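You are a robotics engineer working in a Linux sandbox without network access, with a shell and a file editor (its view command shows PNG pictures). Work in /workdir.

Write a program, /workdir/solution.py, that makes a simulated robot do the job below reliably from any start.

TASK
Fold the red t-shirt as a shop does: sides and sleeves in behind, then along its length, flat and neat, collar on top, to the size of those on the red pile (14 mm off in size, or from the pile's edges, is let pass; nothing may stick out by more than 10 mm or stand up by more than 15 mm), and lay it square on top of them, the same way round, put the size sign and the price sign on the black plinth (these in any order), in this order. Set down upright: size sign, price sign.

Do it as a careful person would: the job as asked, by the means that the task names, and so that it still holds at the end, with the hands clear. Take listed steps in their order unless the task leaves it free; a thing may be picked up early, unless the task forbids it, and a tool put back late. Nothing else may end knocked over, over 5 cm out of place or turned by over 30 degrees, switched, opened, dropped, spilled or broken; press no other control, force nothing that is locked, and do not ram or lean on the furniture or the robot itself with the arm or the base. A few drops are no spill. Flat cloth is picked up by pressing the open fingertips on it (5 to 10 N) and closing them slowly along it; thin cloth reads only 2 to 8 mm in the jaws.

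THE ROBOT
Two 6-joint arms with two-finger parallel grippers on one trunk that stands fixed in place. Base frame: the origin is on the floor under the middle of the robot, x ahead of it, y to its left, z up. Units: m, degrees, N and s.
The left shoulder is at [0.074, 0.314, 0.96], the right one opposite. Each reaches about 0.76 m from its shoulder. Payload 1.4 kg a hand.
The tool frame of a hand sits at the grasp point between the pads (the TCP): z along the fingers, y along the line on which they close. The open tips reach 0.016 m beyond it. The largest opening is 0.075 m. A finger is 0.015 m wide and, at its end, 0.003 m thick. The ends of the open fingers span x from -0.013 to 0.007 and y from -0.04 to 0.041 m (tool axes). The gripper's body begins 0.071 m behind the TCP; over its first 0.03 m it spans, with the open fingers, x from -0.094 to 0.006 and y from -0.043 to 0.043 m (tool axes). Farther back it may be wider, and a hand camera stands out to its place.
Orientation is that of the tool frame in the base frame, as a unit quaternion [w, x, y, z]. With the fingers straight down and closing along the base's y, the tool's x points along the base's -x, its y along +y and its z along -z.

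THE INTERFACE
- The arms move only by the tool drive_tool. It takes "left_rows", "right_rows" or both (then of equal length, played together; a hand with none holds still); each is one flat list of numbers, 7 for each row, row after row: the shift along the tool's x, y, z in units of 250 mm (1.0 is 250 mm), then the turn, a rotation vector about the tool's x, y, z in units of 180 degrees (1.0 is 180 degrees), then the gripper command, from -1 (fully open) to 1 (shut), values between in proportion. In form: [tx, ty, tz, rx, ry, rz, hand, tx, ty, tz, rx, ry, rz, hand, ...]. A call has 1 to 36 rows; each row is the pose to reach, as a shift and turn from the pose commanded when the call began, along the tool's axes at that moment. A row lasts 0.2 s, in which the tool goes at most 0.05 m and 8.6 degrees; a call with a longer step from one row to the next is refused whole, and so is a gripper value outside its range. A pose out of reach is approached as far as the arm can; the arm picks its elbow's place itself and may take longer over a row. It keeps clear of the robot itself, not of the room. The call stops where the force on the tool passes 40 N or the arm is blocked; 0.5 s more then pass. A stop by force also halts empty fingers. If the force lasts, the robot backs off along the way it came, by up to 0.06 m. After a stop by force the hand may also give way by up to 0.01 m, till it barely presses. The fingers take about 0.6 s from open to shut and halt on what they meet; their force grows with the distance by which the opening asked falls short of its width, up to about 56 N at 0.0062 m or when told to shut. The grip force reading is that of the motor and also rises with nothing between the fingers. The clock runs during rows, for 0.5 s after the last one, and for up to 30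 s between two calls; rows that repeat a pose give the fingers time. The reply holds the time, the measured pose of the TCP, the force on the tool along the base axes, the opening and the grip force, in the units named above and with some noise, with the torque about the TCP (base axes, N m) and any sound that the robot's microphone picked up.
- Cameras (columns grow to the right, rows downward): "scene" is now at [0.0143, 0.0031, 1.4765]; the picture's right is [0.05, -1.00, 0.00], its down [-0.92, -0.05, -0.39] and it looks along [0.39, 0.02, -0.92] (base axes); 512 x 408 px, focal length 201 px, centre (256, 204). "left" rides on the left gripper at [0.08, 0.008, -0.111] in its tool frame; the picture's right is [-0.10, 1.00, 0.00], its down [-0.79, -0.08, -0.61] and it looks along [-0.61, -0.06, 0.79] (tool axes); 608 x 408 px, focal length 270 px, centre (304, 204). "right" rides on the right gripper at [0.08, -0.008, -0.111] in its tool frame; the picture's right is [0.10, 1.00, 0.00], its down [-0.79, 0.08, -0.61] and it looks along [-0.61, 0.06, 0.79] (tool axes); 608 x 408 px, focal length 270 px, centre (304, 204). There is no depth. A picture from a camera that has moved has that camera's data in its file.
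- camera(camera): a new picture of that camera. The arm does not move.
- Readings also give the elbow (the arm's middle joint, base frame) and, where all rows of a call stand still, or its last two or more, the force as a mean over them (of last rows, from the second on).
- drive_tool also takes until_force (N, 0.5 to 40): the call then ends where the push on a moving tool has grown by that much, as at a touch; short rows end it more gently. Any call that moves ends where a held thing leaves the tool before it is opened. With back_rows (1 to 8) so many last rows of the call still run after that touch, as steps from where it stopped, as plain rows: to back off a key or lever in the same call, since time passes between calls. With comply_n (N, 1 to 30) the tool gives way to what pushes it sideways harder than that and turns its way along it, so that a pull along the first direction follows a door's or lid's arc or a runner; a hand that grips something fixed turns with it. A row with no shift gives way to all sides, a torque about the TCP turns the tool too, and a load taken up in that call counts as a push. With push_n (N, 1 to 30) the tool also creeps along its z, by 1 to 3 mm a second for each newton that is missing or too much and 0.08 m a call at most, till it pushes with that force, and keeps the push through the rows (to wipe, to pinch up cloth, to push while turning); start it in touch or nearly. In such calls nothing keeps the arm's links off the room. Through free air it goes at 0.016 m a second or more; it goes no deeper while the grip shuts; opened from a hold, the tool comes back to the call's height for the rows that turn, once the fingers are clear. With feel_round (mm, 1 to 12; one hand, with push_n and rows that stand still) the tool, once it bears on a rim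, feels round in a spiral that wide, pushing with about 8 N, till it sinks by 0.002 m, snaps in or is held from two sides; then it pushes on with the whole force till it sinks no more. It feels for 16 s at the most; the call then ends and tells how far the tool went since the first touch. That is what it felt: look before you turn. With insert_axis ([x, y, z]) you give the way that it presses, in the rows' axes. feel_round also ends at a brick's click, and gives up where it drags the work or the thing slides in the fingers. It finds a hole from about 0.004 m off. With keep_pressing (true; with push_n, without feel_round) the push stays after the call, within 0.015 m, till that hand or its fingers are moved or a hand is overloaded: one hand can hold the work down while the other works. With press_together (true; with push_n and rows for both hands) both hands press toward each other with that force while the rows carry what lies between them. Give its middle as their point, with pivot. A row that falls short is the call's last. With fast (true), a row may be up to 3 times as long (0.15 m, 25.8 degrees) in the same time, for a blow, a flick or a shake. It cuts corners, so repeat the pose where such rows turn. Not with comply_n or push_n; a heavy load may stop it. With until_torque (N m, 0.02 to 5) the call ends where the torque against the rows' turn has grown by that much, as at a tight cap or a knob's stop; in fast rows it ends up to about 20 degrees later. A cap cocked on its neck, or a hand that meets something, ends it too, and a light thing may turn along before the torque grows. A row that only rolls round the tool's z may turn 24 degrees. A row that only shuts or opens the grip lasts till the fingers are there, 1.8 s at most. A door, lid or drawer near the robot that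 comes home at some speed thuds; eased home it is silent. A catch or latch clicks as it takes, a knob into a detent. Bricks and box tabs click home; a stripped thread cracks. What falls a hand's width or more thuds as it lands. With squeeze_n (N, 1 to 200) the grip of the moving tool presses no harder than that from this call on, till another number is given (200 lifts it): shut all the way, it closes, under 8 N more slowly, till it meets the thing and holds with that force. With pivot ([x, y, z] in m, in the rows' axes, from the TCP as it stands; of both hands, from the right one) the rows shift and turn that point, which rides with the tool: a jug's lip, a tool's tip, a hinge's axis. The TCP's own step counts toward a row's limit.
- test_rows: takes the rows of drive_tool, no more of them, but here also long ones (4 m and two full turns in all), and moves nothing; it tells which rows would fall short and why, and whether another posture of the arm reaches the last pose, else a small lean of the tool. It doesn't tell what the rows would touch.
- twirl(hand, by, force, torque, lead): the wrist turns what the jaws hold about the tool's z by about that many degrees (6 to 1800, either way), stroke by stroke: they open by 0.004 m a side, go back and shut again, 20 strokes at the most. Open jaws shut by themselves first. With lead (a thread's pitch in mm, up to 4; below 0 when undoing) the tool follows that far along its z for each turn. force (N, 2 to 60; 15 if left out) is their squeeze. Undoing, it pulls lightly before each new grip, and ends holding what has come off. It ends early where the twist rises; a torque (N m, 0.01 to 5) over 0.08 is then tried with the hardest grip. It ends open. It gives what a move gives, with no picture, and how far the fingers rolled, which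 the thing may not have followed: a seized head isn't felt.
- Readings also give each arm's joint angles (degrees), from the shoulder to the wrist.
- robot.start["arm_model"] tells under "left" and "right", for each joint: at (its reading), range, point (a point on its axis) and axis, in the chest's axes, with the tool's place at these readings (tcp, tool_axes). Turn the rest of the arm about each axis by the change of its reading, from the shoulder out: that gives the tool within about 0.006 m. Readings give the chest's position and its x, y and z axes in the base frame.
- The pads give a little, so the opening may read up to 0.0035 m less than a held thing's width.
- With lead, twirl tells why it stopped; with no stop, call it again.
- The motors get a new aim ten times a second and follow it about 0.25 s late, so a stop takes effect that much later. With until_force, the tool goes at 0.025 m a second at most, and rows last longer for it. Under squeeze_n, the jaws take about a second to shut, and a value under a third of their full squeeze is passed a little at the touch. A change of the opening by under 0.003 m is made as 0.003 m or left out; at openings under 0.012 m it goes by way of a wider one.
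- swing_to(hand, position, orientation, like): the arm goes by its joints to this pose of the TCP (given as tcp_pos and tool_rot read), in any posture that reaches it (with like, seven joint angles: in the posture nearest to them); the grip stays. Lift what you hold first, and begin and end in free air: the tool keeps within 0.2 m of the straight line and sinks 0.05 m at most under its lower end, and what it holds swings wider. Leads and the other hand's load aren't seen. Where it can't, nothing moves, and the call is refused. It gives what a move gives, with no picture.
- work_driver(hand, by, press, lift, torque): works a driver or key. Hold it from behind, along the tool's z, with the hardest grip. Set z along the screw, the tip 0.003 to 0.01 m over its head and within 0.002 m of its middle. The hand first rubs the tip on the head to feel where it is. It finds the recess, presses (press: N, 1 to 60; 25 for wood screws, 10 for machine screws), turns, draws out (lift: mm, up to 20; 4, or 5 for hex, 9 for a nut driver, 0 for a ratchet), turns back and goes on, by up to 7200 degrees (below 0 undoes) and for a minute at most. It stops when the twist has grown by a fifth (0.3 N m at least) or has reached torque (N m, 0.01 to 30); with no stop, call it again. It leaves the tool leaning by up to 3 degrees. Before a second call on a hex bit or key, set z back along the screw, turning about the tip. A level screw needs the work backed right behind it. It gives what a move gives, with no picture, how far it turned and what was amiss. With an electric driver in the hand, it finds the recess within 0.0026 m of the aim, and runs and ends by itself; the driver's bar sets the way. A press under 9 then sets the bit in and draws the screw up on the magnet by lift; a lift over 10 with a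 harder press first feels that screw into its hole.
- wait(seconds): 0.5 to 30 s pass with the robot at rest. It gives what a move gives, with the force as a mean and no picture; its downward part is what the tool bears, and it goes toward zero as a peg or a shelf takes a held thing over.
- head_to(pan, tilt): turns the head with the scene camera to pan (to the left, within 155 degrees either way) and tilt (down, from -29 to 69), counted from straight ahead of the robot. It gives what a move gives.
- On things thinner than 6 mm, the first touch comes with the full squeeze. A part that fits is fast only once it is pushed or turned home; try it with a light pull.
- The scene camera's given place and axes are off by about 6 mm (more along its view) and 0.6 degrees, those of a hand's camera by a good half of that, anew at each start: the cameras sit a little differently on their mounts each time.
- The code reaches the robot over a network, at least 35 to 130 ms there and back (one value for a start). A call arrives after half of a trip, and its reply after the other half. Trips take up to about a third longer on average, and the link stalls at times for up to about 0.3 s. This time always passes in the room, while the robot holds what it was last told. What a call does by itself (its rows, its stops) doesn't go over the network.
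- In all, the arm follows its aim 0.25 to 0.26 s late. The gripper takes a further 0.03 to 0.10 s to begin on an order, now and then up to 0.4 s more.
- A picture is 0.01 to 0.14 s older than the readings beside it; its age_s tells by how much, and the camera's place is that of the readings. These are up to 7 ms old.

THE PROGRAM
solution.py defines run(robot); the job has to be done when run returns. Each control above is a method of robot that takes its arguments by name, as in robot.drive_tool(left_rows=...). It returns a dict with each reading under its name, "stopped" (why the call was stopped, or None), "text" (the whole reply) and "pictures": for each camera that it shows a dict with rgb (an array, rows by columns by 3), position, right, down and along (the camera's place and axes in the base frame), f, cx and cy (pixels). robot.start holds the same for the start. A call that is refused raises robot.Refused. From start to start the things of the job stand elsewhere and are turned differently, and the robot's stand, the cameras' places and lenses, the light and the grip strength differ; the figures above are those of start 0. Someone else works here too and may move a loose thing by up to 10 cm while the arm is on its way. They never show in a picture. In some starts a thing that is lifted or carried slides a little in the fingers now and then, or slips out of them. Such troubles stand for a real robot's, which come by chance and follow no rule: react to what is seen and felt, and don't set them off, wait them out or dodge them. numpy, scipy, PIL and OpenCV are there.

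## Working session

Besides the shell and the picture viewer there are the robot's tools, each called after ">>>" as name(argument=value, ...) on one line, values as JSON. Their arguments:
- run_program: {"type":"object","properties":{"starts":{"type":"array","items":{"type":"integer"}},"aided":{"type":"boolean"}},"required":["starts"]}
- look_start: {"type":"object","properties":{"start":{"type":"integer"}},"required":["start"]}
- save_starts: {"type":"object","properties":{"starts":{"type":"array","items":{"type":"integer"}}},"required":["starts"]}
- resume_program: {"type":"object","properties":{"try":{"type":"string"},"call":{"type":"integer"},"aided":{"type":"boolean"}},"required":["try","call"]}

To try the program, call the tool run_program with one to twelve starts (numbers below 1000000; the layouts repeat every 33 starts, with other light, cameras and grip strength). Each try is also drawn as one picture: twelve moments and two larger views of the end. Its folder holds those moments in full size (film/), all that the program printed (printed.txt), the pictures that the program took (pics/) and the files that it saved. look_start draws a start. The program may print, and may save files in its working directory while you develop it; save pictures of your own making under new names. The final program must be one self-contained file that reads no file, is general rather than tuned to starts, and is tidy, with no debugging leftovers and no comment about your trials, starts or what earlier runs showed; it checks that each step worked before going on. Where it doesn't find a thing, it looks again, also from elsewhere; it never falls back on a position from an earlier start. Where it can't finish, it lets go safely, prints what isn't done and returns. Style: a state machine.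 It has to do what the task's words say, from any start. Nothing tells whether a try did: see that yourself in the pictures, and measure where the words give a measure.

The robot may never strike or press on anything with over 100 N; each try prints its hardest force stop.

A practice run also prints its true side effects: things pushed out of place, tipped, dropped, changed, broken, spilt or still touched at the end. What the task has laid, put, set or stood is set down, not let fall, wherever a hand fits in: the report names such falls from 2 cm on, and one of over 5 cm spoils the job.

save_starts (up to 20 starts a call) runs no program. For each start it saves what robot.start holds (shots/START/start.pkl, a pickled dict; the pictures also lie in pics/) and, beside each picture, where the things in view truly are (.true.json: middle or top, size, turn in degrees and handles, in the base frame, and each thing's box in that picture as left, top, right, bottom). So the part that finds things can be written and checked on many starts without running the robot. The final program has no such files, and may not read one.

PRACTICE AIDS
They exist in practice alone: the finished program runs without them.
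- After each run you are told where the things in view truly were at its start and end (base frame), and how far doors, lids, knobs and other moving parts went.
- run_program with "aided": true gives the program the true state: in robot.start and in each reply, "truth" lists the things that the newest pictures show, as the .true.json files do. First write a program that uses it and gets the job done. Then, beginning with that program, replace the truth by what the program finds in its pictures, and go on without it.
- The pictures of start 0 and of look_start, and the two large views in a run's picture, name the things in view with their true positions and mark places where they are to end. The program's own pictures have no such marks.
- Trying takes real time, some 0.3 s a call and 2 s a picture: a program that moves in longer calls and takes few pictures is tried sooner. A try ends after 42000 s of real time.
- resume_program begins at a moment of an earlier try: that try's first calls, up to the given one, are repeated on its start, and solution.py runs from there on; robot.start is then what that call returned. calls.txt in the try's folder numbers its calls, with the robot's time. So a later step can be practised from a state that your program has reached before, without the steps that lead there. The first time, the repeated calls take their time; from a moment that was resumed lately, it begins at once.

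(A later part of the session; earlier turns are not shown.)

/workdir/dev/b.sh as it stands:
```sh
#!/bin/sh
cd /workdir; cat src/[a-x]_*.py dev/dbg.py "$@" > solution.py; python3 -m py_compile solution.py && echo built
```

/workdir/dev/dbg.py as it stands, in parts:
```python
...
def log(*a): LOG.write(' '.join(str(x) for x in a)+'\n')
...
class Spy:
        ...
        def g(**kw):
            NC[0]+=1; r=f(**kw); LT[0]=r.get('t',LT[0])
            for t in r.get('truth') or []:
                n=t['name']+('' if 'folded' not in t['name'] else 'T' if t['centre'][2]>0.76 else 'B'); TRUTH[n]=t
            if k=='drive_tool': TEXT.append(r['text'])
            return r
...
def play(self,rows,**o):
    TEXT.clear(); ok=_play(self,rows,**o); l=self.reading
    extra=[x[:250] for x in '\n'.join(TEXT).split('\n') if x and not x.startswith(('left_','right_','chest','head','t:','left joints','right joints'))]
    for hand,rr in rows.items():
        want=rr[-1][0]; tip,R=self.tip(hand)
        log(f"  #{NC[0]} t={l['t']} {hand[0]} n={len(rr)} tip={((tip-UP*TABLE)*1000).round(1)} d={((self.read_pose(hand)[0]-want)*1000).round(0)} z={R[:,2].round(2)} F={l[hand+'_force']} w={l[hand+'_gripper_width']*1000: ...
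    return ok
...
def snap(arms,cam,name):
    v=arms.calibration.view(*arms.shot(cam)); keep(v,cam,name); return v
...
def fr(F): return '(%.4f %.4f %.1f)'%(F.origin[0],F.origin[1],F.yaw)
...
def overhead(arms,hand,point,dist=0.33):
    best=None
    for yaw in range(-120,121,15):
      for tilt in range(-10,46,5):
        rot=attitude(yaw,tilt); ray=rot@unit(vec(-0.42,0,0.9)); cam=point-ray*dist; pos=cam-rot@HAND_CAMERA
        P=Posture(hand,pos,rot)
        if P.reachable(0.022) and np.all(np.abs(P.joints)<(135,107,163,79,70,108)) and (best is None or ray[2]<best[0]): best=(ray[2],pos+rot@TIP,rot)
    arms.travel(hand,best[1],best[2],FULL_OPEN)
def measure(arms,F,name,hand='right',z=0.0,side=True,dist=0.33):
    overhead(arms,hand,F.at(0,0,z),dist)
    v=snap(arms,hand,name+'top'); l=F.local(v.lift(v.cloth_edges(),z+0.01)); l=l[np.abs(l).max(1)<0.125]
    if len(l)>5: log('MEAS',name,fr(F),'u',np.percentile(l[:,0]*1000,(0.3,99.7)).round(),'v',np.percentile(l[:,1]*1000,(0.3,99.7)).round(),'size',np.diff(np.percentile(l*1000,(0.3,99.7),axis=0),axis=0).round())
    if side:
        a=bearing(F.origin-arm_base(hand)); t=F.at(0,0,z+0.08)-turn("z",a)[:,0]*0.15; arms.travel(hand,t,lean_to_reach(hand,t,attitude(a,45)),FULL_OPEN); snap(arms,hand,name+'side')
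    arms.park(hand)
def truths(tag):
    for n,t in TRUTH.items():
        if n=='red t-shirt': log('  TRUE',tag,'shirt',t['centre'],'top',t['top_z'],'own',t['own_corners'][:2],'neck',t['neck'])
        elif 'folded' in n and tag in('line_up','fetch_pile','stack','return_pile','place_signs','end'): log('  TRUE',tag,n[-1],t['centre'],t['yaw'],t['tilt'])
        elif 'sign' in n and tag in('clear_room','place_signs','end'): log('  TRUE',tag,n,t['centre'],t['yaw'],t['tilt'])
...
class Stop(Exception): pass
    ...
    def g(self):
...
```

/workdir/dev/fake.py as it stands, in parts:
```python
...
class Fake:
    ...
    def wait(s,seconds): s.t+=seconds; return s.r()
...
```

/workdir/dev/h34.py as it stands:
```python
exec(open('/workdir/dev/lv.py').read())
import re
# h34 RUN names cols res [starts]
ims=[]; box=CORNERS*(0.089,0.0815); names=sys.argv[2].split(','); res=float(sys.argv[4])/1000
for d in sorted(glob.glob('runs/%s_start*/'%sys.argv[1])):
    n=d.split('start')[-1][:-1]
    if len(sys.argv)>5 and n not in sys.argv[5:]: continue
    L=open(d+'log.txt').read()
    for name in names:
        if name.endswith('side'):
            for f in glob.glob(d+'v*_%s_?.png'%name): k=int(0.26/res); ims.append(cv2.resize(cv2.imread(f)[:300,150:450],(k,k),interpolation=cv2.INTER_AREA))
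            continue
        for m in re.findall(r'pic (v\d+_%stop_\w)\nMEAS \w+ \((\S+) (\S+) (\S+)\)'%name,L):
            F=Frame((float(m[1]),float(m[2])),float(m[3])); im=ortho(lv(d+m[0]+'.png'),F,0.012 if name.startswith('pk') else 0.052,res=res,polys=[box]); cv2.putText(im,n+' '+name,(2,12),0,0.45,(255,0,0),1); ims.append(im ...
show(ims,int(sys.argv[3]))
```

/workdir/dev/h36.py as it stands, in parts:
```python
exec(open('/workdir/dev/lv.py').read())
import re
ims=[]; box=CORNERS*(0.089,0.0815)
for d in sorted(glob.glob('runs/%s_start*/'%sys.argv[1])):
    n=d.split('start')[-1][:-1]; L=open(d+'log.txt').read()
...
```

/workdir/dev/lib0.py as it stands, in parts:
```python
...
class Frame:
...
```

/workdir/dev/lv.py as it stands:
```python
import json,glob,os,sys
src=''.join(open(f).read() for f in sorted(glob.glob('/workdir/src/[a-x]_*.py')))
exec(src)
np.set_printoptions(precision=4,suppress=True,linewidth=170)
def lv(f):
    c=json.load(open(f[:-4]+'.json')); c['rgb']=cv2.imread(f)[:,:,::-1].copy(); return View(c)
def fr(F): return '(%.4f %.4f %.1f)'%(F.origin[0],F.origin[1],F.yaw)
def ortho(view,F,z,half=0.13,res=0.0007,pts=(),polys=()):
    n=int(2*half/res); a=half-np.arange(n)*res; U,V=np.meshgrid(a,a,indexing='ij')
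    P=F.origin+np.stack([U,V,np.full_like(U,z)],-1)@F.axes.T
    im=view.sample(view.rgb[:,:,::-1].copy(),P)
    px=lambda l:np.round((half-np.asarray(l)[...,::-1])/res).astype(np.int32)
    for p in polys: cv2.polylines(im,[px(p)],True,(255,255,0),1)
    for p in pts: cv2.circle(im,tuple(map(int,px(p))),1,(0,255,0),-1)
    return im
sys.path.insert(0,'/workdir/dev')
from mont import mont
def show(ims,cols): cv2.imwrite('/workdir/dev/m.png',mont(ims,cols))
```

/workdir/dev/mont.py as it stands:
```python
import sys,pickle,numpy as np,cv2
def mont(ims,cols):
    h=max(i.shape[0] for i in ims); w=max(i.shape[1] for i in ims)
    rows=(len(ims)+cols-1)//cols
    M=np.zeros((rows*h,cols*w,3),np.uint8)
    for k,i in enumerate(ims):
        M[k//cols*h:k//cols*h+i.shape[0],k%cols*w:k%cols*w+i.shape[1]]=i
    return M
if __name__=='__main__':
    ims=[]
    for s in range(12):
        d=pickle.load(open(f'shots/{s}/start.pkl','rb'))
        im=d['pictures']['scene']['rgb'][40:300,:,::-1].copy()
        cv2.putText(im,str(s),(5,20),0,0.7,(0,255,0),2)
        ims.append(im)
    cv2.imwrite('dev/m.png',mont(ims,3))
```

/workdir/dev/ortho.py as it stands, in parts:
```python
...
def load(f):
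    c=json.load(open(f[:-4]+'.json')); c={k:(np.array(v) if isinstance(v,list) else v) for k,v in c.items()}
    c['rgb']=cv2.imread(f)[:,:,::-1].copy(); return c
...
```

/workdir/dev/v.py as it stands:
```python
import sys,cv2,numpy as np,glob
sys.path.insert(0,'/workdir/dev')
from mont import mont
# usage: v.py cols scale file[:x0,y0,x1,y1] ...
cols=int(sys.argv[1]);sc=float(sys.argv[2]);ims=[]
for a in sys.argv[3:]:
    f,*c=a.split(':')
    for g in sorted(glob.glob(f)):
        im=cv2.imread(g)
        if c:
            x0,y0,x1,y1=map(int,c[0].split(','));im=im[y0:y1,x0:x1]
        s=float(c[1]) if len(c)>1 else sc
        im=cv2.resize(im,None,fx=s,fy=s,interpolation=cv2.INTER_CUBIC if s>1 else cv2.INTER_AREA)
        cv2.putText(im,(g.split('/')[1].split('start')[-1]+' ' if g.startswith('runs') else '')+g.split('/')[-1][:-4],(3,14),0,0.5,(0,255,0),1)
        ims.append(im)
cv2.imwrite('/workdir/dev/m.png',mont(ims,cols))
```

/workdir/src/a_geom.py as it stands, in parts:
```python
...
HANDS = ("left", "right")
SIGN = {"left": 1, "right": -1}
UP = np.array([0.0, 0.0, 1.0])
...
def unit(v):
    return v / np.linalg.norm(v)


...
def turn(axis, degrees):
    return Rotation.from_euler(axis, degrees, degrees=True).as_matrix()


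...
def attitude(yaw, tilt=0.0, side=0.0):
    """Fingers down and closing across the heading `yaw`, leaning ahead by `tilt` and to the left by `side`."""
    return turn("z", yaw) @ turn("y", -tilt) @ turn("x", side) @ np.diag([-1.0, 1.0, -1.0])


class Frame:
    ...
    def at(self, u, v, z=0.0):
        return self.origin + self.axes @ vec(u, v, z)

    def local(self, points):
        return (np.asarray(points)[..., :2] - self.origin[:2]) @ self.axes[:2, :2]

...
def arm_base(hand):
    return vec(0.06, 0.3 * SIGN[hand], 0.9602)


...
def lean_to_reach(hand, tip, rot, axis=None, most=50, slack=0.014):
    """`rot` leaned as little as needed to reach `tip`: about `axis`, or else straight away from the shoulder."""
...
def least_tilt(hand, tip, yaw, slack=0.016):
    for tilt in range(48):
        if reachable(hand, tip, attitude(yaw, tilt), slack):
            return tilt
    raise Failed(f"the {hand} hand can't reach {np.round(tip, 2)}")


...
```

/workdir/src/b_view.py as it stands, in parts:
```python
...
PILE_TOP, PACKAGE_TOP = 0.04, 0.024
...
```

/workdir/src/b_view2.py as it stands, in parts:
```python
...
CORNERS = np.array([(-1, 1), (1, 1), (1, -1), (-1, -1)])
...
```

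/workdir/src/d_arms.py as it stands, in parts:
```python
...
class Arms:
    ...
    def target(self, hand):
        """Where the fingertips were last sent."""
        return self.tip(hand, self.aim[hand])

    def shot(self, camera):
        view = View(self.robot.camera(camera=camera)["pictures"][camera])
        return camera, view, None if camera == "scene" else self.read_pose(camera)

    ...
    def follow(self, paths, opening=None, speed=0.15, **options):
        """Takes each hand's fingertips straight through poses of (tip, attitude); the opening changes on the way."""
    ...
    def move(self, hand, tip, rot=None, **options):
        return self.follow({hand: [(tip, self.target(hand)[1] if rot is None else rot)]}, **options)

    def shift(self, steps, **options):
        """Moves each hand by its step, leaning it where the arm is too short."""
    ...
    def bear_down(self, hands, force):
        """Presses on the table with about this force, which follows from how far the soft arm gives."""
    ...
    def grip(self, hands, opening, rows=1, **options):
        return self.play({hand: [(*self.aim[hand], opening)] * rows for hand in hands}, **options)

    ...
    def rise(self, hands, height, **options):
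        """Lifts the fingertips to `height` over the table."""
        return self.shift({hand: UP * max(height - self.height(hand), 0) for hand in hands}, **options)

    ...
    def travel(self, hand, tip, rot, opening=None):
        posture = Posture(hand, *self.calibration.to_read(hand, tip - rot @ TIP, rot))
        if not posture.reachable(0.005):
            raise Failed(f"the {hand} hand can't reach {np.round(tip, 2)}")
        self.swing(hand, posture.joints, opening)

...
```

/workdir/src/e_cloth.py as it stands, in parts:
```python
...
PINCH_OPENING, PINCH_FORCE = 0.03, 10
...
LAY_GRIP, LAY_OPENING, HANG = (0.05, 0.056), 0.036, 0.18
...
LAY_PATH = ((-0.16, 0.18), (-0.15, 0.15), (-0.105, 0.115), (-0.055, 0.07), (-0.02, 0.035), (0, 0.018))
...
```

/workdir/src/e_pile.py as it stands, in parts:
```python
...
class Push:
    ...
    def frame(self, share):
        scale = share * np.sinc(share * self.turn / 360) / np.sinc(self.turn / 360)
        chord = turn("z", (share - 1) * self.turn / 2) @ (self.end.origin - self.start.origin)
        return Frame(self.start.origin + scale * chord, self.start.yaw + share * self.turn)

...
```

```bash
cd /workdir; cat runs/050_*/log.txt | grep -oE " [lr] n=[0-9]+ .* w=[0-9]\.[0-9] gf=[0-9.]+" | sed -E 's/ tip=.* w=/ w=/' | awk '{print $3,$4,$1,$2}' | sort | awk '{printf "%s | ",$0}' | cut -c1-3500
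```

```text
w=0.0 gf=0.5 l n=6 | w=0.0 gf=43.8 l n=28 | w=0.9 gf=49.6 l n=27 | w=1.2 gf=1.8 l n=6 | w=1.3 gf=31.6 l n=26 | w=1.3 gf=31.9 l n=17 | w=1.6 gf=33.5 l n=6 | w=1.7 gf=52.4 r n=10 | w=1.7 gf=53.2 r n=6 | w=1.8 gf=45.6 r n=6 | w=1.8 gf=45.6 r n=8 | w=1.9 gf=31.9 l n=8 | w=1.9 gf=32.7 l n=6 | w=1.9 gf=41.9 l n=6 | w=1.9 gf=42.0 l n=8 | w=2.0 gf=52.7 l n=19 | w=2.0 gf=6.2 l n=26 | w=2.1 gf=39.4 r n=9 | w=2.2 gf=23.1 l n=23 | w=2.2 gf=40.1 r n=6 | w=2.2 gf=40.2 r n=20 | w=2.2 gf=40.4 r n=10 | w=2.2 gf=40.5 r n=6 | w=2.2 gf=40.6 r n=6 | w=2.2 gf=54.0 r n=20 | w=2.2 gf=57.0 l n=6 | w=2.2 gf=57.1 l n=8 | w=2.3 gf=14.3 r n=6 | w=2.3 gf=14.6 r n=1 | w=2.3 gf=24.3 l n=23 | w=2.3 gf=34.3 l n=8 | w=2.3 gf=34.4 l n=6 | w=2.3 gf=41.6 r n=19 | w=2.3 gf=5.1 r n=26 | w=2.3 gf=5.7 r n=17 | w=2.3 gf=6.8 r n=27 | w=2.3 gf=6.9 r n=7 | w=2.3 gf=7.8 r n=6 | w=2.4 gf=32.0 l n=6 | w=2.4 gf=32.3 l n=6 | w=2.4 gf=33.2 l n=8 | w=2.4 gf=35.5 r n=10 | w=2.4 gf=35.7 r n=6 | w=2.4 gf=37.3 r n=6 | w=2.4 gf=37.9 r n=10 | w=2.4 gf=40.4 l n=8 | w=2.4 gf=41.3 l n=6 | w=2.4 gf=43.5 r n=20 | w=2.4 gf=43.7 r n=6 | w=2.4 gf=44.3 l n=8 | w=2.4 gf=44.4 l n=6 | w=2.4 gf=51.5 l n=6 | w=2.4 gf=52.4 l n=23 | w=2.4 gf=52.5 l n=19 | w=2.4 gf=6.8 l n=17 | w=2.4 gf=7.7 l n=6 | w=2.5 gf=18.3 r n=8 | w=2.5 gf=18.5 r n=6 | w=2.5 gf=24.5 l n=5 | w=2.5 gf=32.8 r n=6 | w=2.5 gf=36.7 l n=8 | w=2.5 gf=36.9 l n=6 | w=2.5 gf=42.8 r n=6 | w=2.6 gf=23.9 r n=20 | w=2.6 gf=23.9 r n=6 | w=2.6 gf=24.0 r n=23 | w=2.6 gf=24.2 l n=3 | w=2.6 gf=24.2 l n=6 | w=2.6 gf=53.1 r n=6 | w=2.6 gf=53.9 r n=9 | w=2.7 gf=21.9 r n=17 | w=2.7 gf=21.9 r n=26 | w=2.7 gf=50.3 r n=19 | w=2.7 gf=51.8 l n=6 | w=2.7 gf=52.2 l n=6 | w=2.7 gf=52.3 r n=23 | w=2.7 gf=6.9 r n=6 | w=2.7 gf=60.1 l n=19 | w=2.7 gf=60.1 r n=20 | w=2.8 gf=25.9 l n=6 | w=2.8 gf=36.5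 l n=8 | w=2.8 gf=38.7 l n=23 | w=2.8 gf=40.5 l n=5 | w=2.8 gf=41.8 l n=19 | w=2.8 gf=56.7 l n=19 | w=2.8 gf=56.7 l n=6 | w=2.8 gf=56.9 r n=23 | w=2.8 gf=59.7 l n=6 | w=2.8 gf=59.9 l n=8 | w=2.8 gf=6.3 l n=6 | w=2.8 gf=60.2 l n=6 | w=2.9 gf=15.8 r n=26 | w=2.9 gf=16.7 r n=17 | w=2.9 gf=25.2 r n=3 | w=2.9 gf=25.4 r n=6 | w=2.9 gf=35.2 l n=19 | w=2.9 gf=36.6 l n=6 | w=2.9 gf=42.2 l n=6 | w=2.9 gf=55.9 l n=19 | w=2.9 gf=56.1 l n=6 | w=2.9 gf=56.1 r n=6 | w=2.9 gf=56.2 r n=20 | w=2.9 gf=59.5 r n=6 | w=3.0 gf=17.1 l n=26 | w=3.0 gf=17.4 l n=17 | w=3.0 gf=18.7 l n=23 | w=3.0 gf=19.9 l n=6 | w=3.0 gf=20.0 l n=4 | w=3.0 gf=40.4 l n=6 | w=3.0 gf=50.0 r n=6 | w=3.0 gf=57.2 r n=5 | w=3.0 gf=57.6 r n=6 | w=3.1 gf=12.2 l n=23 | w=3.1 gf=13.5 l n=3 | w=3.1 gf=23.0 r n=6 | w=3.1 gf=41.6 r n=20 | w=3.1 gf=52.6 r n=3 | w=3.1 gf=53.0 r n=20 | w=3.1 gf=53.0 r n=6 | w=3.1 gf=53.1 r n=6 | w=3.1 gf=53.2 r n=23 | w=3.2 gf=18.1 r n=6 | w=3.2 gf=23.1 r n=7 | w=3.2 gf=23.5 r n=28 | w=3.2 gf=24.0 r n=6 | w=3.2 gf=31.3 r n=6 | w=3.2 gf=31.7 r n=6 | w=3.2 gf=35.0 l n=6 | w=3.2 gf=37.4 r n=23 | w=3.2 gf=38.2 r n=5 | w=3.2 gf=42.0 r n=6 | w=3.4 gf=14.0 l n=6 | w=3.4 gf=19.0 l n=6 | w=3.4 gf=31.5 r n=6 | w=3.4 gf=31.8 r n=9 | w=3.4 gf=49.8 r n=23 | w=3.4 gf=49.9 l n=19 | w=3.4 gf=50.4 l n=6 | w=3.5 gf=12.3 l n=17 | w=3.5 gf=12.3 l n=26 | w=3.5 gf=14.8 r n=26 | w=3.5 gf=15.5 r n=17 | w=3.5 gf=20.5 r n=6 | w=3.5 gf=20.7 r n=10 | w=3.5 gf=37.9 r n=6 | w=3.5 gf=40.5 l n=6 | w=3.5 gf=40.7 l n=19 | w=3.5 gf=42.9 l n=19 | w=3.5 gf=43.1 l n=6 | w=3.8 gf=13.5 l n=6 | w=3.8 gf=15.7 r n=6 | w=3.8 gf=48.8 r n=6 | w=3.8 gf=49.5 r n=4 | 
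```

```bash
cd /workdir; cat > dev/e27.py <<'E'
P=dict(lean=9,u=0.042,v=0.054,opening=0.046,tl=36,tr=30,sq=1,force=10)
P.update(json.load(open('/workdir/dev/par.json')))
def pinch(arms, grips, opening=PINCH_OPENING):
    middles = {hand: edge + inward * (opening / 2 - 0.004) for hand, (edge, inward, _) in grips.items()}
    for hand, (_, _, rot) in grips.items():
        arms.travel(hand, middles[hand] + 0.05 * UP, rot, opening)
    for height, speed in ((0.008, 0.08), (-0.001, 0.03)):
        arms.follow({hand: [(middles[hand] + height * UP, rot)] for hand, (_, _, rot) in grips.items()}, speed=speed)
    arms.bear_down(list(grips), P['force'])
    for h in HANDS: snap(arms,h,'x1')
    arms.play({hand: [(arms.aim[hand][0] + inward * opening / 2 * min(1.2 * shut+0.1, 1), arms.aim[hand][1],
                       opening * (1 - shut)) for shut in (0.12,0.24, 0.36, 0.48, 0.6, 0.72, 1, 1)]
               for hand, (_, inward, _) in grips.items()})
    if P['sq']==1:
        arms.grip(HANDS,0,3,squeeze_n=70)
    if P['sq']==2:
        arms.grip(HANDS,0.004,1); arms.grip(HANDS,0,2)
    for h in HANDS: snap(arms,h,'x2')
def lay_on_pile(arms, package, pile):
    def pose(hand, frame, u, v, z, lean=0):
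        tip = frame.at(u, SIGN[hand] * v, z)
        return tip, lean_to_reach(hand, tip, frame.axes@turn('y',lean)@attitude(- 90 * SIGN[hand], P['t'+hand[0]]), most=65, slack=0.016)
    u, v = P['u'],P['v']
    pinch(arms, {hand: (package.at(u + P['opening'] - 0.004, SIGN[hand] * v), -package.axes[:, 0],
                        pose(hand, package, u + 0.02, v, 0.05,P['lean'])[1]) for hand in HANDS}, P['opening'])
    paths = {}
    for hand in HANDS:
        u = package.local(arms.tip(hand)[0])[0]
        paths[hand] = [pose(hand, package, u - 0.11 * (1 - np.cos(angle)), v + 0.002, HANG * np.sin(angle),P['lean']*np.cos(angle))
                       for angle in np.linspace(0, np.pi / 2, 7)[1:]]
        paths[hand] += [pose(hand, pile, u + 0.008 + back, v + 0.002, PILE_TOP + z) for back, z in LAY_PATH]
    arms.follow({hand: path[:2] for hand, path in paths.items()},speed= 0.1)
    for h in HANDS: snap(arms,h,'x3')
    if P.get('short'): raise Stop()
    arms.follow({hand: path[2:7] for hand, path in paths.items()},speed= 0.1)
    for h in HANDS: snap(arms,h,'x4')
    arms.follow({hand: path[7:] for hand, path in paths.items()}, speed=0.08)
    arms.grip(HANDS, PINCH_OPENING, 2,squeeze_n=200)
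    arms.shift({hand: 0.04 * pile.axes[:, 0] + 0.006 * UP for hand in HANDS}, speed=0.05)
    arms.rise(HANDS, PILE_TOP + 0.1)
def setup(job):
    def laid(j): measure(j.arms,j.pile,'laid',z=0.045); truths('end')
    BEFORE['return_pile']=laid; STOP[0]='return_pile'
E
echo '{}' > dev/par.json; dev/b.sh dev/e27.py
```

```text
built
```

>>> resume_program(try="050_start2084", call=174, aided=true)

```text
start 2084: the program ran to its end; ended at 420 s after 31 calls; force stops 0; side effects: tee pile was pushed out of place; picture: runs/051_start2084/film.png
truly, at the start (base frame, m): red t-shirt middle [0.512, 0.01, 0.742], its own corners (two of the hem, then the upper outer ends) [[0.347, -0.145, 0.742], [0.315, 0.122, 0.745], [0.573, 0.229, 0.743], [0.624, -0.186, 0.743]], the middle of its top edge [0.671, 0.03, 0.742], 100% lying open; size sign middle [0.466, 0.455, 0.761], turned -97.0 degrees; black plinth top [0.365, -0.34, 0.755], turned -90.0 degrees; price sign middle [0.373, 0.26, 0.761], turned -153.0 degrees; folded red t-shirt middle [0.58, -0.304, 0.77], turned -90.0 degrees; folded red t-shirt middle [0.576, -0.302, 0.75], turned -93.0 degrees
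truly, at the end (base frame, m): red t-shirt middle [0.555, -0.127, 0.792], its own corners (two of the hem, then the upper outer ends) [[0.621, -0.093, 0.789], [0.628, -0.132, 0.791], [0.567, -0.099, 0.793], [0.552, -0.154, 0.785]], the middle of its top edge [0.64, -0.111, 0.789], 28% lying open; size sign middle [0.466, 0.455, 0.761], turned -97.0 degrees; black plinth top [0.365, -0.34, 0.755], turned -90.0 degrees; price sign middle [0.362, 0.355, 0.761], turned -180.0 degrees
```

>>> resume_program(try="050_start2111", call=154, aided=true)

```text
start 2111: the program ran to its end; ended at 367 s after 31 calls; force stops 0; side effects: tee pile was pushed out of place; picture: runs/052_start2111/film.png
truly, at the start (base frame, m): red t-shirt middle [0.52, 0.085, 0.742], its own corners (two of the hem, then the upper outer ends) [[0.317, -0.017, 0.742], [0.363, 0.248, 0.745], [0.641, 0.276, 0.743], [0.571, -0.136, 0.743]], the middle of its top edge [0.678, 0.058, 0.742], 100% lying open; size sign middle [0.317, 0.37, 0.761], turned 116.0 degrees; black plinth top [0.315, -0.29, 0.755], turned -90.0 degrees; price sign middle [0.5, 0.466, 0.761], turned -26.0 degrees; folded red t-shirt middle [0.501, -0.23, 0.77], turned -77.0 degrees; folded red t-shirt middle [0.498, -0.222, 0.75], turned -80.0 degrees
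truly, at the end (base frame, m): red t-shirt middle [0.479, -0.115, 0.792], its own corners (two of the hem, then the upper outer ends) [[0.547, -0.088, 0.79], [0.553, -0.13, 0.789], [0.497, -0.09, 0.792], [0.482, -0.141, 0.785]], the middle of its top edge [0.566, -0.097, 0.783], 29% lying open; size sign middle [0.317, 0.37, 0.761], turned 116.0 degrees; black plinth top [0.315, -0.29, 0.755], turned -90.0 degrees; price sign middle [0.5, 0.466, 0.761], turned -26.0 degrees
```

```bash
cd /workdir; ls -d runs/05[1-9]*; for d in runs/05[12]*; do grep -E '^  #|MEAS|TRUE end shirt|CRASH' $d/log.txt | sed -n 5,40p | sed -E 's/ wall=[0-9]+//; s/z=\[[^]]*\] //' | cut -c1-150; done; python3 dev/v.py 4 1 'runs/05[12]*/v*_x?_?.png:110,100,500,408'
```

```text
runs/051_start2084
runs/052_start2111
  #181 t=367.2 l n=2 tip=[469.5 126.7   3.8] d=[0. 1. 5.] F=[-2.9, 1.1, 6.9] w=45.8 gf=0.1   
  #181 t=367.2 r n=2 tip=[468.2  19.1   3.6] d=[-0.  1.  5.] F=[1.4, -0.4, 9.1] w=44.8 gf=0.1   
  #182 t=368.0 l n=1 tip=[469.4 126.2   3.6] d=[0. 0. 5.] F=[-3.8, 0.6, 7.0] w=45.8 gf=0.1   
  #182 t=368.0 r n=1 tip=[468.   19.2   3.1] d=[-0.  1.  7.] F=[3.0, -1.6, 11.8] w=44.8 gf=0.0   
  #185 t=375.2 l n=8 tip=[452.1 120.3   5.2] d=[ 6. -5.  7.] F=[-1.5, 2.3, 10.0] w=4.2 gf=57.8   
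  #185 t=375.2 r n=8 tip=[453.5  24.1   4.4] d=[8. 5. 7.] F=[6.0, 0.2, 9.8] w=4.6 gf=16.5   
  #186 t=376.3 l n=3 tip=[452.1 120.3   5.2] d=[ 6. -5.  7.] F=[-1.7, 2.1, 10.1] w=4.2 gf=57.7 {'squeeze_n': 70}  
  #186 t=376.3 r n=3 tip=[453.5  24.1   4.4] d=[8. 5. 7.] F=[4.2, 0.7, 10.2] w=4.6 gf=16.1 {'squeeze_n': 70}  
  #189 t=378.3 l n=6 tip=[438.7 127.5  88.8] d=[ 1. -1. -1.] F=[-3.4, 0.1, -1.3] w=4.0 gf=56.7   
  #189 t=378.3 r n=6 tip=[439.7  16.4  88.7] d=[ 1.  0. -1.] F=[5.9, 3.3, -0.2] w=4.4 gf=14.9   
  #192 t=383.5 l n=22 tip=[451.1 -82.2 221.6] d=[-0. -1.  2.] F=[-8.9, 6.9, -2.9] w=4.0 gf=56.9   
  #192 t=383.5 r n=22 tip=[ 468.2 -190.9  221. ] d=[-2.  1.  1.] F=[-7.5, 0.2, -3.6] w=4.4 gf=14.8   
  #195 t=387.6 l n=17 tip=[605.8 -59.1  59.3] d=[-3. -1.  1.] F=[-8.2, 2.7, 2.6] w=4.0 gf=57.0   
  #195 t=387.6 r n=17 tip=[ 625.5 -168.7   57.1] d=[-3. -1. -1.] F=[0.2, 0.9, 1.6] w=4.4 gf=15.1   
  #196 t=393.9 l n=2 tip=[605.3 -59.4  59.1] d=[-4. -2.  1.] F=[6.7, -4.1, -0.3] w=29.8 gf=0.0 {'squeeze_n': 200}  
  #196 t=393.9 r n=2 tip=[ 627.  -168.6   55.9] d=[-1. -1. -2.] F=[3.1, 0.6, -0.2] w=30.4 gf=0.1 {'squeeze_n': 200}  
  #197 t=395.7 l n=4 tip=[648.1 -52.9  65.1] d=[-1. -1.  1.] F=[12.2, -6.5, -1.9] w=29.8 gf=0.2   
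  #197 t=395.7 r n=4 tip=[ 667.7 -161.9   65.1] d=[-0.  0.  1.] F=[-1.2, 0.1, 0.9] w=30.4 gf=0.0   
  #198 t=396.8 l n=3 tip=[648.3 -53.1 138.9] d=[-1. -2.  0.] F=[-2.3, 0.3, -3.2] w=29.8 gf=0.0   
  #198 t=396.8 r n=3 tip=[ 666.1 -162.   139.9] d=[-2. -0.  1.] F=[9.6, 1.3, -0.6] w=30.4 gf=0.0   
  #199 t=403.1 l n=28 tip=[186.9 571.7 231.8] d=[ 1.  1. -0.] F=[-3.2, -4.6, -2.1] w=29.8 gf=0.1   
  #200 t=409.7 r n=30 tip=[ 193.5 -579.4  231.8] d=[ 2. -0. -2.] F=[1.3, 0.4, -2.0] w=30.4 gf=0.1   
  #201 t=413.7 r n=17 tip=[ 473.3 -144.5  204.4] d=[-1.  0.  1.] F=[-7.8, -2.9, -2.8] w=74.8 gf=0.0   
MEAS laid (0.5627 -0.1212 8.6) u [-107.   91.] v [-87.  80.] size [[198. 168.]]
  #203 t=415.8 r n=7 tip=[ 421.3 -170.   125.8] d=[-0.  1.  1.] F=[4.7, 1.2, -0.7] w=74.8 gf=0.1   
  #205 t=419.9 r n=17 tip=[ 190.3 -578.   234.3] d=[-1.  1.  1.] F=[0.6, 1.0, 1.3] w=74.8 gf=0.1   
  TRUE end shirt [0.555, -0.127, 0.792] top 0.816 own [[0.621, -0.093, 0.789], [0.628, -0.132, 0.791]] neck [0.64, -0.111, 0.789]
  #161 t=323.4 l n=2 tip=[467.7 122.3   5.4] d=[-1.  0.  6.] F=[-5.3, 1.4, 6.4] w=45.9 gf=0.1   
  #161 t=323.4 r n=2 tip=[469.3  13.3   3.9] d=[ 1. -1.  5.] F=[-2.5, -2.3, 6.3] w=45.9 gf=0.0   
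  #162 t=324.2 l n=1 tip=[467.7 122.3   5.4] d=[-1.  0.  6.] F=[-5.8, 1.0, 6.5] w=45.9 gf=0.1   
  #162 t=324.2 r n=1 tip=[468.3  14.    3.3] d=[ 0. -0.  7.] F=[-1.1, -1.6, 9.4] w=45.9 gf=0.2   
  #165 t=327.3 l n=8 tip=[452.3 116.    7. ] d=[ 6. -6.  6.] F=[0.6, 0.9, 7.5] w=4.1 gf=53.2   
  #165 t=327.3 r n=8 tip=[450.9  20.5   4.8] d=[5. 5. 8.] F=[-1.8, -2.3, 8.4] w=4.4 gf=52.9   
  #166 t=328.5 l n=3 tip=[452.3 116.    7. ] d=[ 6. -6.  6.] F=[1.0, -0.6, 8.4] w=4.1 gf=52.9 {'squeeze_n': 70}  
  #166 t=328.5 r n=3 tip=[450.9  20.5   4.8] d=[5. 5. 8.] F=[-2.2, -2.3, 8.9] w=4.4 gf=52.7 {'squeeze_n': 70}  
  #169 t=330.5 l n=6 tip=[438.2 123.1  91.2] d=[ 1. -1.  1.] F=[1.6, 0.3, -3.4] w=3.7 gf=53.0   
  #169 t=330.5 r n=6 tip=[437.2  12.9  89.7] d=[ 1.  0. -0.] F=[8.3, 6.1, -2.0] w=4.4 gf=53.2   
  #172 t=335.3 l n=20 tip=[379.9 -79.4 219.3] d=[ 1.  1. -1.] F=[1.7, -1.6, 2.5] w=3.7 gf=53.0   
  #172 t=335.3 r n=20 tip=[ 391.8 -192.5  219.9] d=[-0. -1. -0.] F=[-3.1, 0.3, -0.8] w=4.4 gf=52.3   
  #175 t=339.5 l n=17 tip=[535.  -61.3  60.5] d=[-3. -1.  3.] F=[-6.2, 2.8, 1.1] w=3.7 gf=53.1   
  #175 t=339.5 r n=17 tip=[ 548.8 -172.6   57.6] d=[-2. -1. -1.] F=[-10.5, -0.4, -0.3] w=4.4 gf=53.1   
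  #176 t=341.1 l n=2 tip=[534.9 -62.9  61.8] d=[-3. -3.  4.] F=[-5.0, 3.0, -0.7] w=29.9 gf=0.2 {'squeeze_n': 200}  
  #176 t=341.1 r n=2 tip=[ 549.8 -173.    57.3] d=[-1. -2. -1.] F=[-5.7, -1.0, -0.5] w=30.3 gf=0.1 {'squeeze_n': 200}  
  #177 t=342.6 l n=4 tip=[577.6 -53.2  64.7] d=[0. 2. 1.] F=[-13.9, 5.5, 0.8] w=29.9 gf=0.0   
  #177 t=342.6 r n=4 tip=[ 589.9 -166.6   64.7] d=[-1. -0.  1.] F=[-10.8, -1.3, 0.2] w=30.3 gf=0.1   
  #178 t=343.8 l n=3 tip=[577.3 -53.9 137. ] d=[-0.  1. -2.] F=[10.6, -5.7, 0.5] w=29.9 gf=0.1   
  #178 t=343.8 r n=3 tip=[ 590.  -168.1  135.3] d=[-1. -2. -4.] F=[-3.1, 0.4, -1.5] w=30.3 gf=0.2   
  #179 t=349.9 l n=27 tip=[196.3 586.1 233.1] d=[ 2.  1. -1.] F=[0.3, 1.4, 0.4] w=29.9 gf=0.1   
  #180 t=356.5 r n=30 tip=[ 184.4 -567.9  231.7] d=[-1. -0. -0.] F=[-1.4, 1.9, -1.9] w=30.3 gf=0.0   
  #181 t=360.6 r n=17 tip=[ 410.3 -121.   210.4] d=[-1.  2. -1.] F=[-2.5, -1.8, -0.4] w=75.1 gf=0.1   
MEAS laid (0.4886 -0.1228 7.3) u [-106.   83.] v [-88.  82.] size [[189. 170.]]
  #183 t=363.0 r n=8 tip=[ 351.6 -179.8  123.9] d=[ 2.  0. -1.] F=[3.1, 2.4, 0.0] w=75.1 gf=0.1   
  #185 t=367.3 r n=18 tip=[ 185.  -569.5  232.4] d=[-1. -2.  0.] F=[-1.4, 3.2, -0.7] w=75.1 gf=0.0   
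  TRUE end shirt [0.479, -0.115, 0.792] top 0.813 own [[0.547, -0.088, 0.79], [0.553, -0.13, 0.789]] neck [0.566, -0.097, 0.783]
```

View /workdir/dev/m.png

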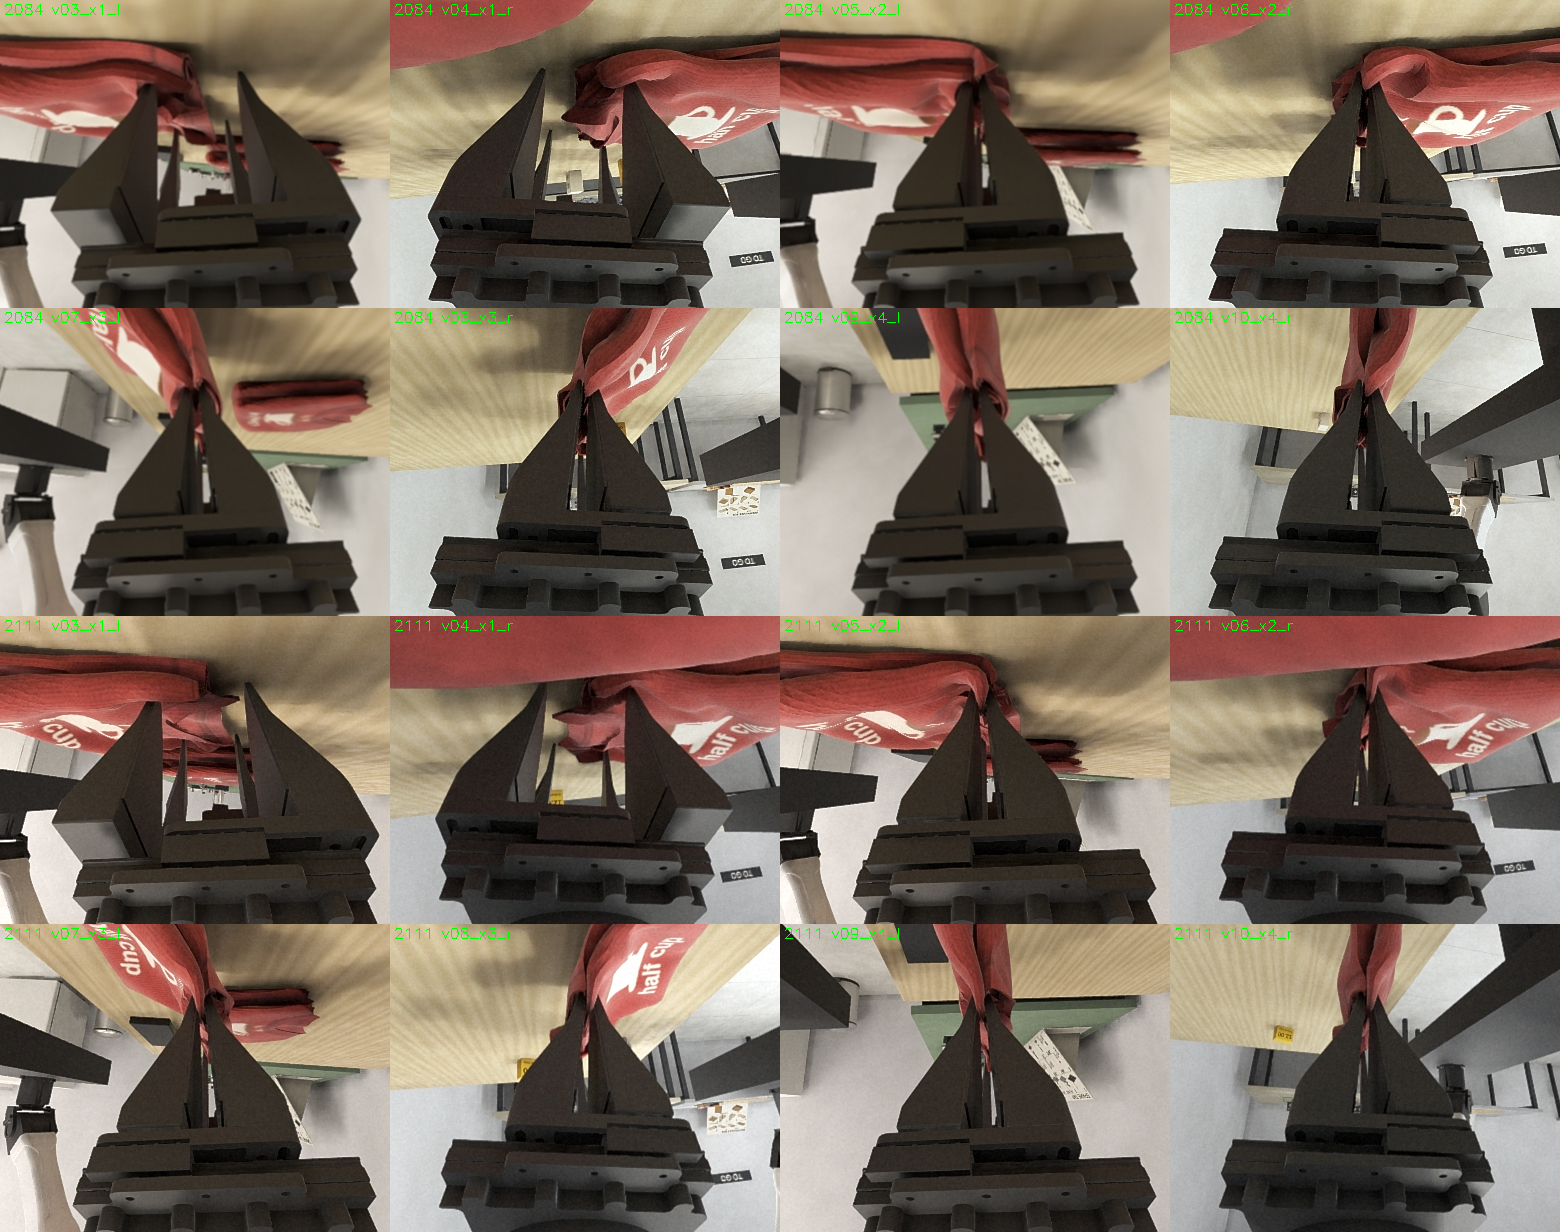

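```bash
cd /workdir; python3 dev/h34.py '05[12]' laid,laidside 4 0.55
```

```text
(no output)
```

View /workdir/dev/m.png

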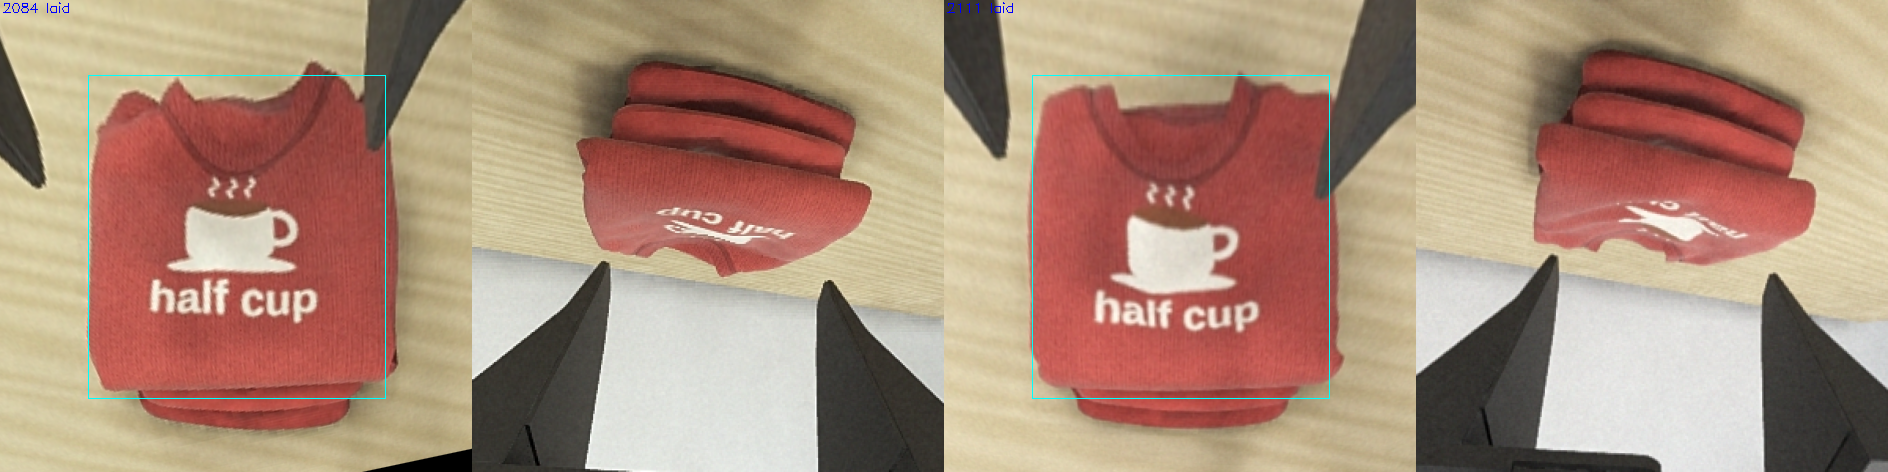

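```bash
cd /workdir; cat >> dev/dbg.py <<'E'
def stereo(arms,F,name,hand='right',z=0.045):
    overhead(arms,hand,F.at(0,0,z),0.27); log('STEREO',name,fr(F),z); snap(arms,hand,name+'A')
    t,r=arms.target(hand); d=unit((arm_base(hand)-t)*(1,1,0))
    arms.move(hand,t+0.05*d); arms.robot.wait(seconds=0.5); snap(arms,hand,name+'B')
    log('TOP',name,TRUTH.get('red t-shirt',{}).get('top_z'),TRUTH.get('red t-shirt',{}).get('centre'))
E
cp dev/e27.py dev/e28.py; cat >> dev/e28.py <<'E'
def pat(arms,hand,F,u,v,heading,opening,z,move=(0,0)):
    tip=F.at(u,v,z); yaw=F.yaw+heading; end=F.at(u+move[0],v+move[1],z)
    rot=attitude(yaw,max(least_tilt(hand,t+0.05*UP,yaw) for t in (tip,end)))
    arms.travel(hand,tip+0.05*UP,rot,opening); arms.move(hand,tip,rot,speed=0.06)
    if any(move): arms.move(hand,end,rot,speed=0.06)
    arms.move(hand,end+0.05*UP,rot,speed=0.1); arms.shot('scene'); log('TOP pat',u,v,TRUTH['red t-shirt']['top_z'],TRUTH['red t-shirt']['centre'])
def setup(job):
    def laid(j):
        a=j.arms; stereo(a,j.pile,'s1')
        for u,v in ((-0.07,-0.035),(-0.07,0.035),(-0.03,-0.035),(-0.03,0.035),(0.01,-0.035),(0.01,0.035),(0.055,0)):
            pat(a,'right',j.pile,u,v,0,0.06,0.043)
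        stereo(a,j.pile,'s2'); log(TRUTH['red t-shirt'])
    BEFORE['return_pile']=laid; STOP[0]='return_pile'
E
sed -i "s/^    for h in HANDS: snap(arms,h,'x[124]')/    pass/" dev/e28.py
echo '{"sq":2}' > dev/par.json; dev/b.sh dev/e28.py
cat > dev/h37.py <<'E'
exec(open('/workdir/dev/lv.py').read())
import re
ims=[]; res=0.0007
for d in sorted(glob.glob('runs/%s_start*/'%sys.argv[1])):
    for name,x,y,yaw,z in re.findall(r'STEREO (\w+) \((\S+) (\S+) (\S+)\) (\S+)',open(d+'log.txt').read()):
        if len(sys.argv)>3 and name not in sys.argv[3:]: continue
        F=Frame((float(x),float(y)),float(yaw)); A,B=[lv(glob.glob(d+'v*_%s%s_?.png'%(name,k))[0]) for k in 'AB']
        base=0.04*(float(z)>0.03); zs=np.arange(-0.008,base+0.05,0.001); C=[]
        for h in zs:
            a,b=[np.log(ortho(v,F,h,0.12,res).astype(np.float32).sum(-1)+20) for v in (A,B)]
            a,b=[cv2.GaussianBlur(i,(0,0),0.8)-cv2.GaussianBlur(i,(0,0),4) for i in (a,b)]; g=lambda i:cv2.GaussianBlur(i,(0,0),5)
            C.append(cv2.GaussianBlur(g(a*b)/np.sqrt(g(a*a)*g(b*b)+1e-12),(0,0),3))
        C=np.array(C); H=zs[C.argmax(0)]; im=ortho(A,F,base+0.02,0.12,res,polys=[CORNERS*(0.089,0.0815)])
        red=(im[...,2].astype(int)-im[...,1])>0.25*(im[...,2].astype(int)+im[...,1]+10); red=ndimage.binary_fill_holes(red)
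        t=np.median(H[~ndimage.binary_dilation(red,iterations=25)&(C.max(0)>0.4)]); Hm=(H-t-base)*1000
        col=cv2.applyColorMap(np.clip(Hm/45*255,0,255).astype(np.uint8),cv2.COLORMAP_JET); col[~red]//=4
        for r in range(20,len(H),28):
            for c in range(15,len(H),28):
                if red[r,c]: cv2.putText(col,'%d'%np.median(Hm[r-4:r+5,c-4:c+5]),(c-8,r+4),0,0.38,(0,0,0),1)
        cv2.putText(im,d.split('start')[-1]+name+' t%.0f med %.0f'%(t*1000,np.median(Hm[red])),(2,12),0,0.45,(255,0,0),1); ims+=[im,col]
show(ims,int(sys.argv[2]))
E
```

```text
built
```

>>> resume_program(try="050_start2111", call=154, aided=true)

```text
start 2111: the program ran to its end; ended at 419 s after 59 calls; force stops 0; side effects: tee pile was pushed out of place; picture: runs/053_start2111/film.png
truly, at the start (base frame, m): red t-shirt middle [0.52, 0.085, 0.742], its own corners (two of the hem, then the upper outer ends) [[0.317, -0.017, 0.742], [0.363, 0.248, 0.745], [0.641, 0.276, 0.743], [0.571, -0.136, 0.743]], the middle of its top edge [0.678, 0.058, 0.742], 100% lying open; size sign middle [0.317, 0.37, 0.761], turned 116.0 degrees; black plinth top [0.315, -0.29, 0.755], turned -90.0 degrees; price sign middle [0.5, 0.466, 0.761], turned -26.0 degrees; folded red t-shirt middle [0.501, -0.23, 0.77], turned -77.0 degrees; folded red t-shirt middle [0.498, -0.222, 0.75], turned -80.0 degrees
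truly, at the end (base frame, m): red t-shirt middle [0.477, -0.116, 0.79], its own corners (two of the hem, then the upper outer ends) [[0.546, -0.083, 0.79], [0.553, -0.13, 0.79], [0.495, -0.091, 0.792], [0.48, -0.142, 0.785]], the middle of its top edge [0.562, -0.093, 0.783], 30% lying open; size sign middle [0.317, 0.37, 0.761], turned 116.0 degrees; black plinth top [0.315, -0.29, 0.755], turned -90.0 degrees; price sign middle [0.5, 0.466, 0.761], turned -26.0 degrees; folded red t-shirt middle [0.485, -0.117, 0.77], turned -83.0 degrees; folded red t-shirt middle [0.483, -0.112, 0.75], turned -83.0 degrees
```

```bash
cd /workdir; d=$(ls -d runs/053*); grep -E ' w=[0-9]\.|TOP|CRASH|PRINT|^\{' $d/log.txt | sed -E 's/ wall=[0-9]+//; s/z=\[[^]]*\] //' | cut -c1-700; python3 dev/h37.py 053 4
```

```text
  #163 t=331.6 l n=8 tip=[452.5 117.    6.2] d=[ 7. -5.  5.] F=[4.0, 1.9, 8.2] w=5.1 gf=15.2   
  #163 t=331.6 r n=8 tip=[451.3  20.3   4.6] d=[6. 5. 8.] F=[4.4, 0.6, 9.0] w=4.4 gf=52.9   
  #164 t=332.9 l n=1 tip=[452.5 116.8   6.1] d=[ 7. -5.  5.] F=[3.3, 1.6, 9.1] w=5.1 gf=10.0   
  #164 t=332.9 r n=1 tip=[451.3  20.3   4.6] d=[6. 5. 8.] F=[3.4, -0.5, 9.9] w=4.4 gf=53.1   
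  #165 t=338.7 l n=2 tip=[452.4 116.8   6.1] d=[ 7. -5.  5.] F=[2.3, 2.6, 10.3] w=5.1 gf=10.0   
  #165 t=338.7 r n=2 tip=[451.3  20.3   4.6] d=[6. 5. 8.] F=[3.6, 0.1, 9.6] w=4.4 gf=52.7   
  #166 t=340.5 l n=6 tip=[438.5 124.1  88.6] d=[ 1. -0. -1.] F=[-4.4, 0.4, -1.4] w=4.8 gf=8.7   
  #166 t=340.5 r n=6 tip=[437.8  13.2  91. ] d=[1. 1. 1.] F=[6.6, 4.4, -1.1] w=4.4 gf=53.0   
  #169 t=345.4 l n=20 tip=[378.5 -78.9 222.4] d=[-1.  1.  2.] F=[0.3, -0.9, 0.5] w=4.8 gf=8.8   
  #169 t=345.4 r n=20 tip=[ 390.5 -193.2  218.1] d=[-2. -2. -2.] F=[-2.5, -0.4, -1.8] w=4.1 gf=53.4   
  #170 t=349.4 l n=17 tip=[536.5 -59.6  59.4] d=[-1.  0.  1.] F=[2.9, -2.3, 1.8] w=4.8 gf=8.4   
  #170 t=349.4 r n=17 tip=[ 548.8 -171.9   58.5] d=[-2. -1.  0.] F=[-10.0, -0.6, 0.0] w=4.1 gf=53.3   
TOP s1 0.813 [0.477, -0.117, 0.792]
TOP pat -0.07 -0.035 0.813 [0.477, -0.117, 0.791]
TOP pat -0.07 0.035 0.808 [0.477, -0.116, 0.791]
TOP pat -0.03 -0.035 0.808 [0.477, -0.117, 0.791]
TOP pat -0.03 0.035 0.806 [0.476, -0.116, 0.791]
TOP pat 0.01 -0.035 0.807 [0.477, -0.117, 0.791]
TOP pat 0.01 0.035 0.807 [0.477, -0.116, 0.79]
TOP pat 0.055 0 0.807 [0.477, -0.116, 0.79]
TOP s2 0.807 [0.477, -0.116, 0.79]
{'name': 'red t-shirt', 'centre': [0.477, -0.116, 0.79], 'corners': [[0.429, -0.215, 0.782], [0.569, -0.182, 0.8], [0.538, -0.024, 0.797], [0.391, -0.057, 0.789]], 'top_z': 0.807, 'own_corners': [[0.546, -0.083, 0.79], [0.553, -0.13, 0.79], [0.495, -0.091, 0.792], [0.48, -0.142, 0.785]], 'lies_open': 0.3, 'neck': [0.562, -0.093, 0.783]}
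```

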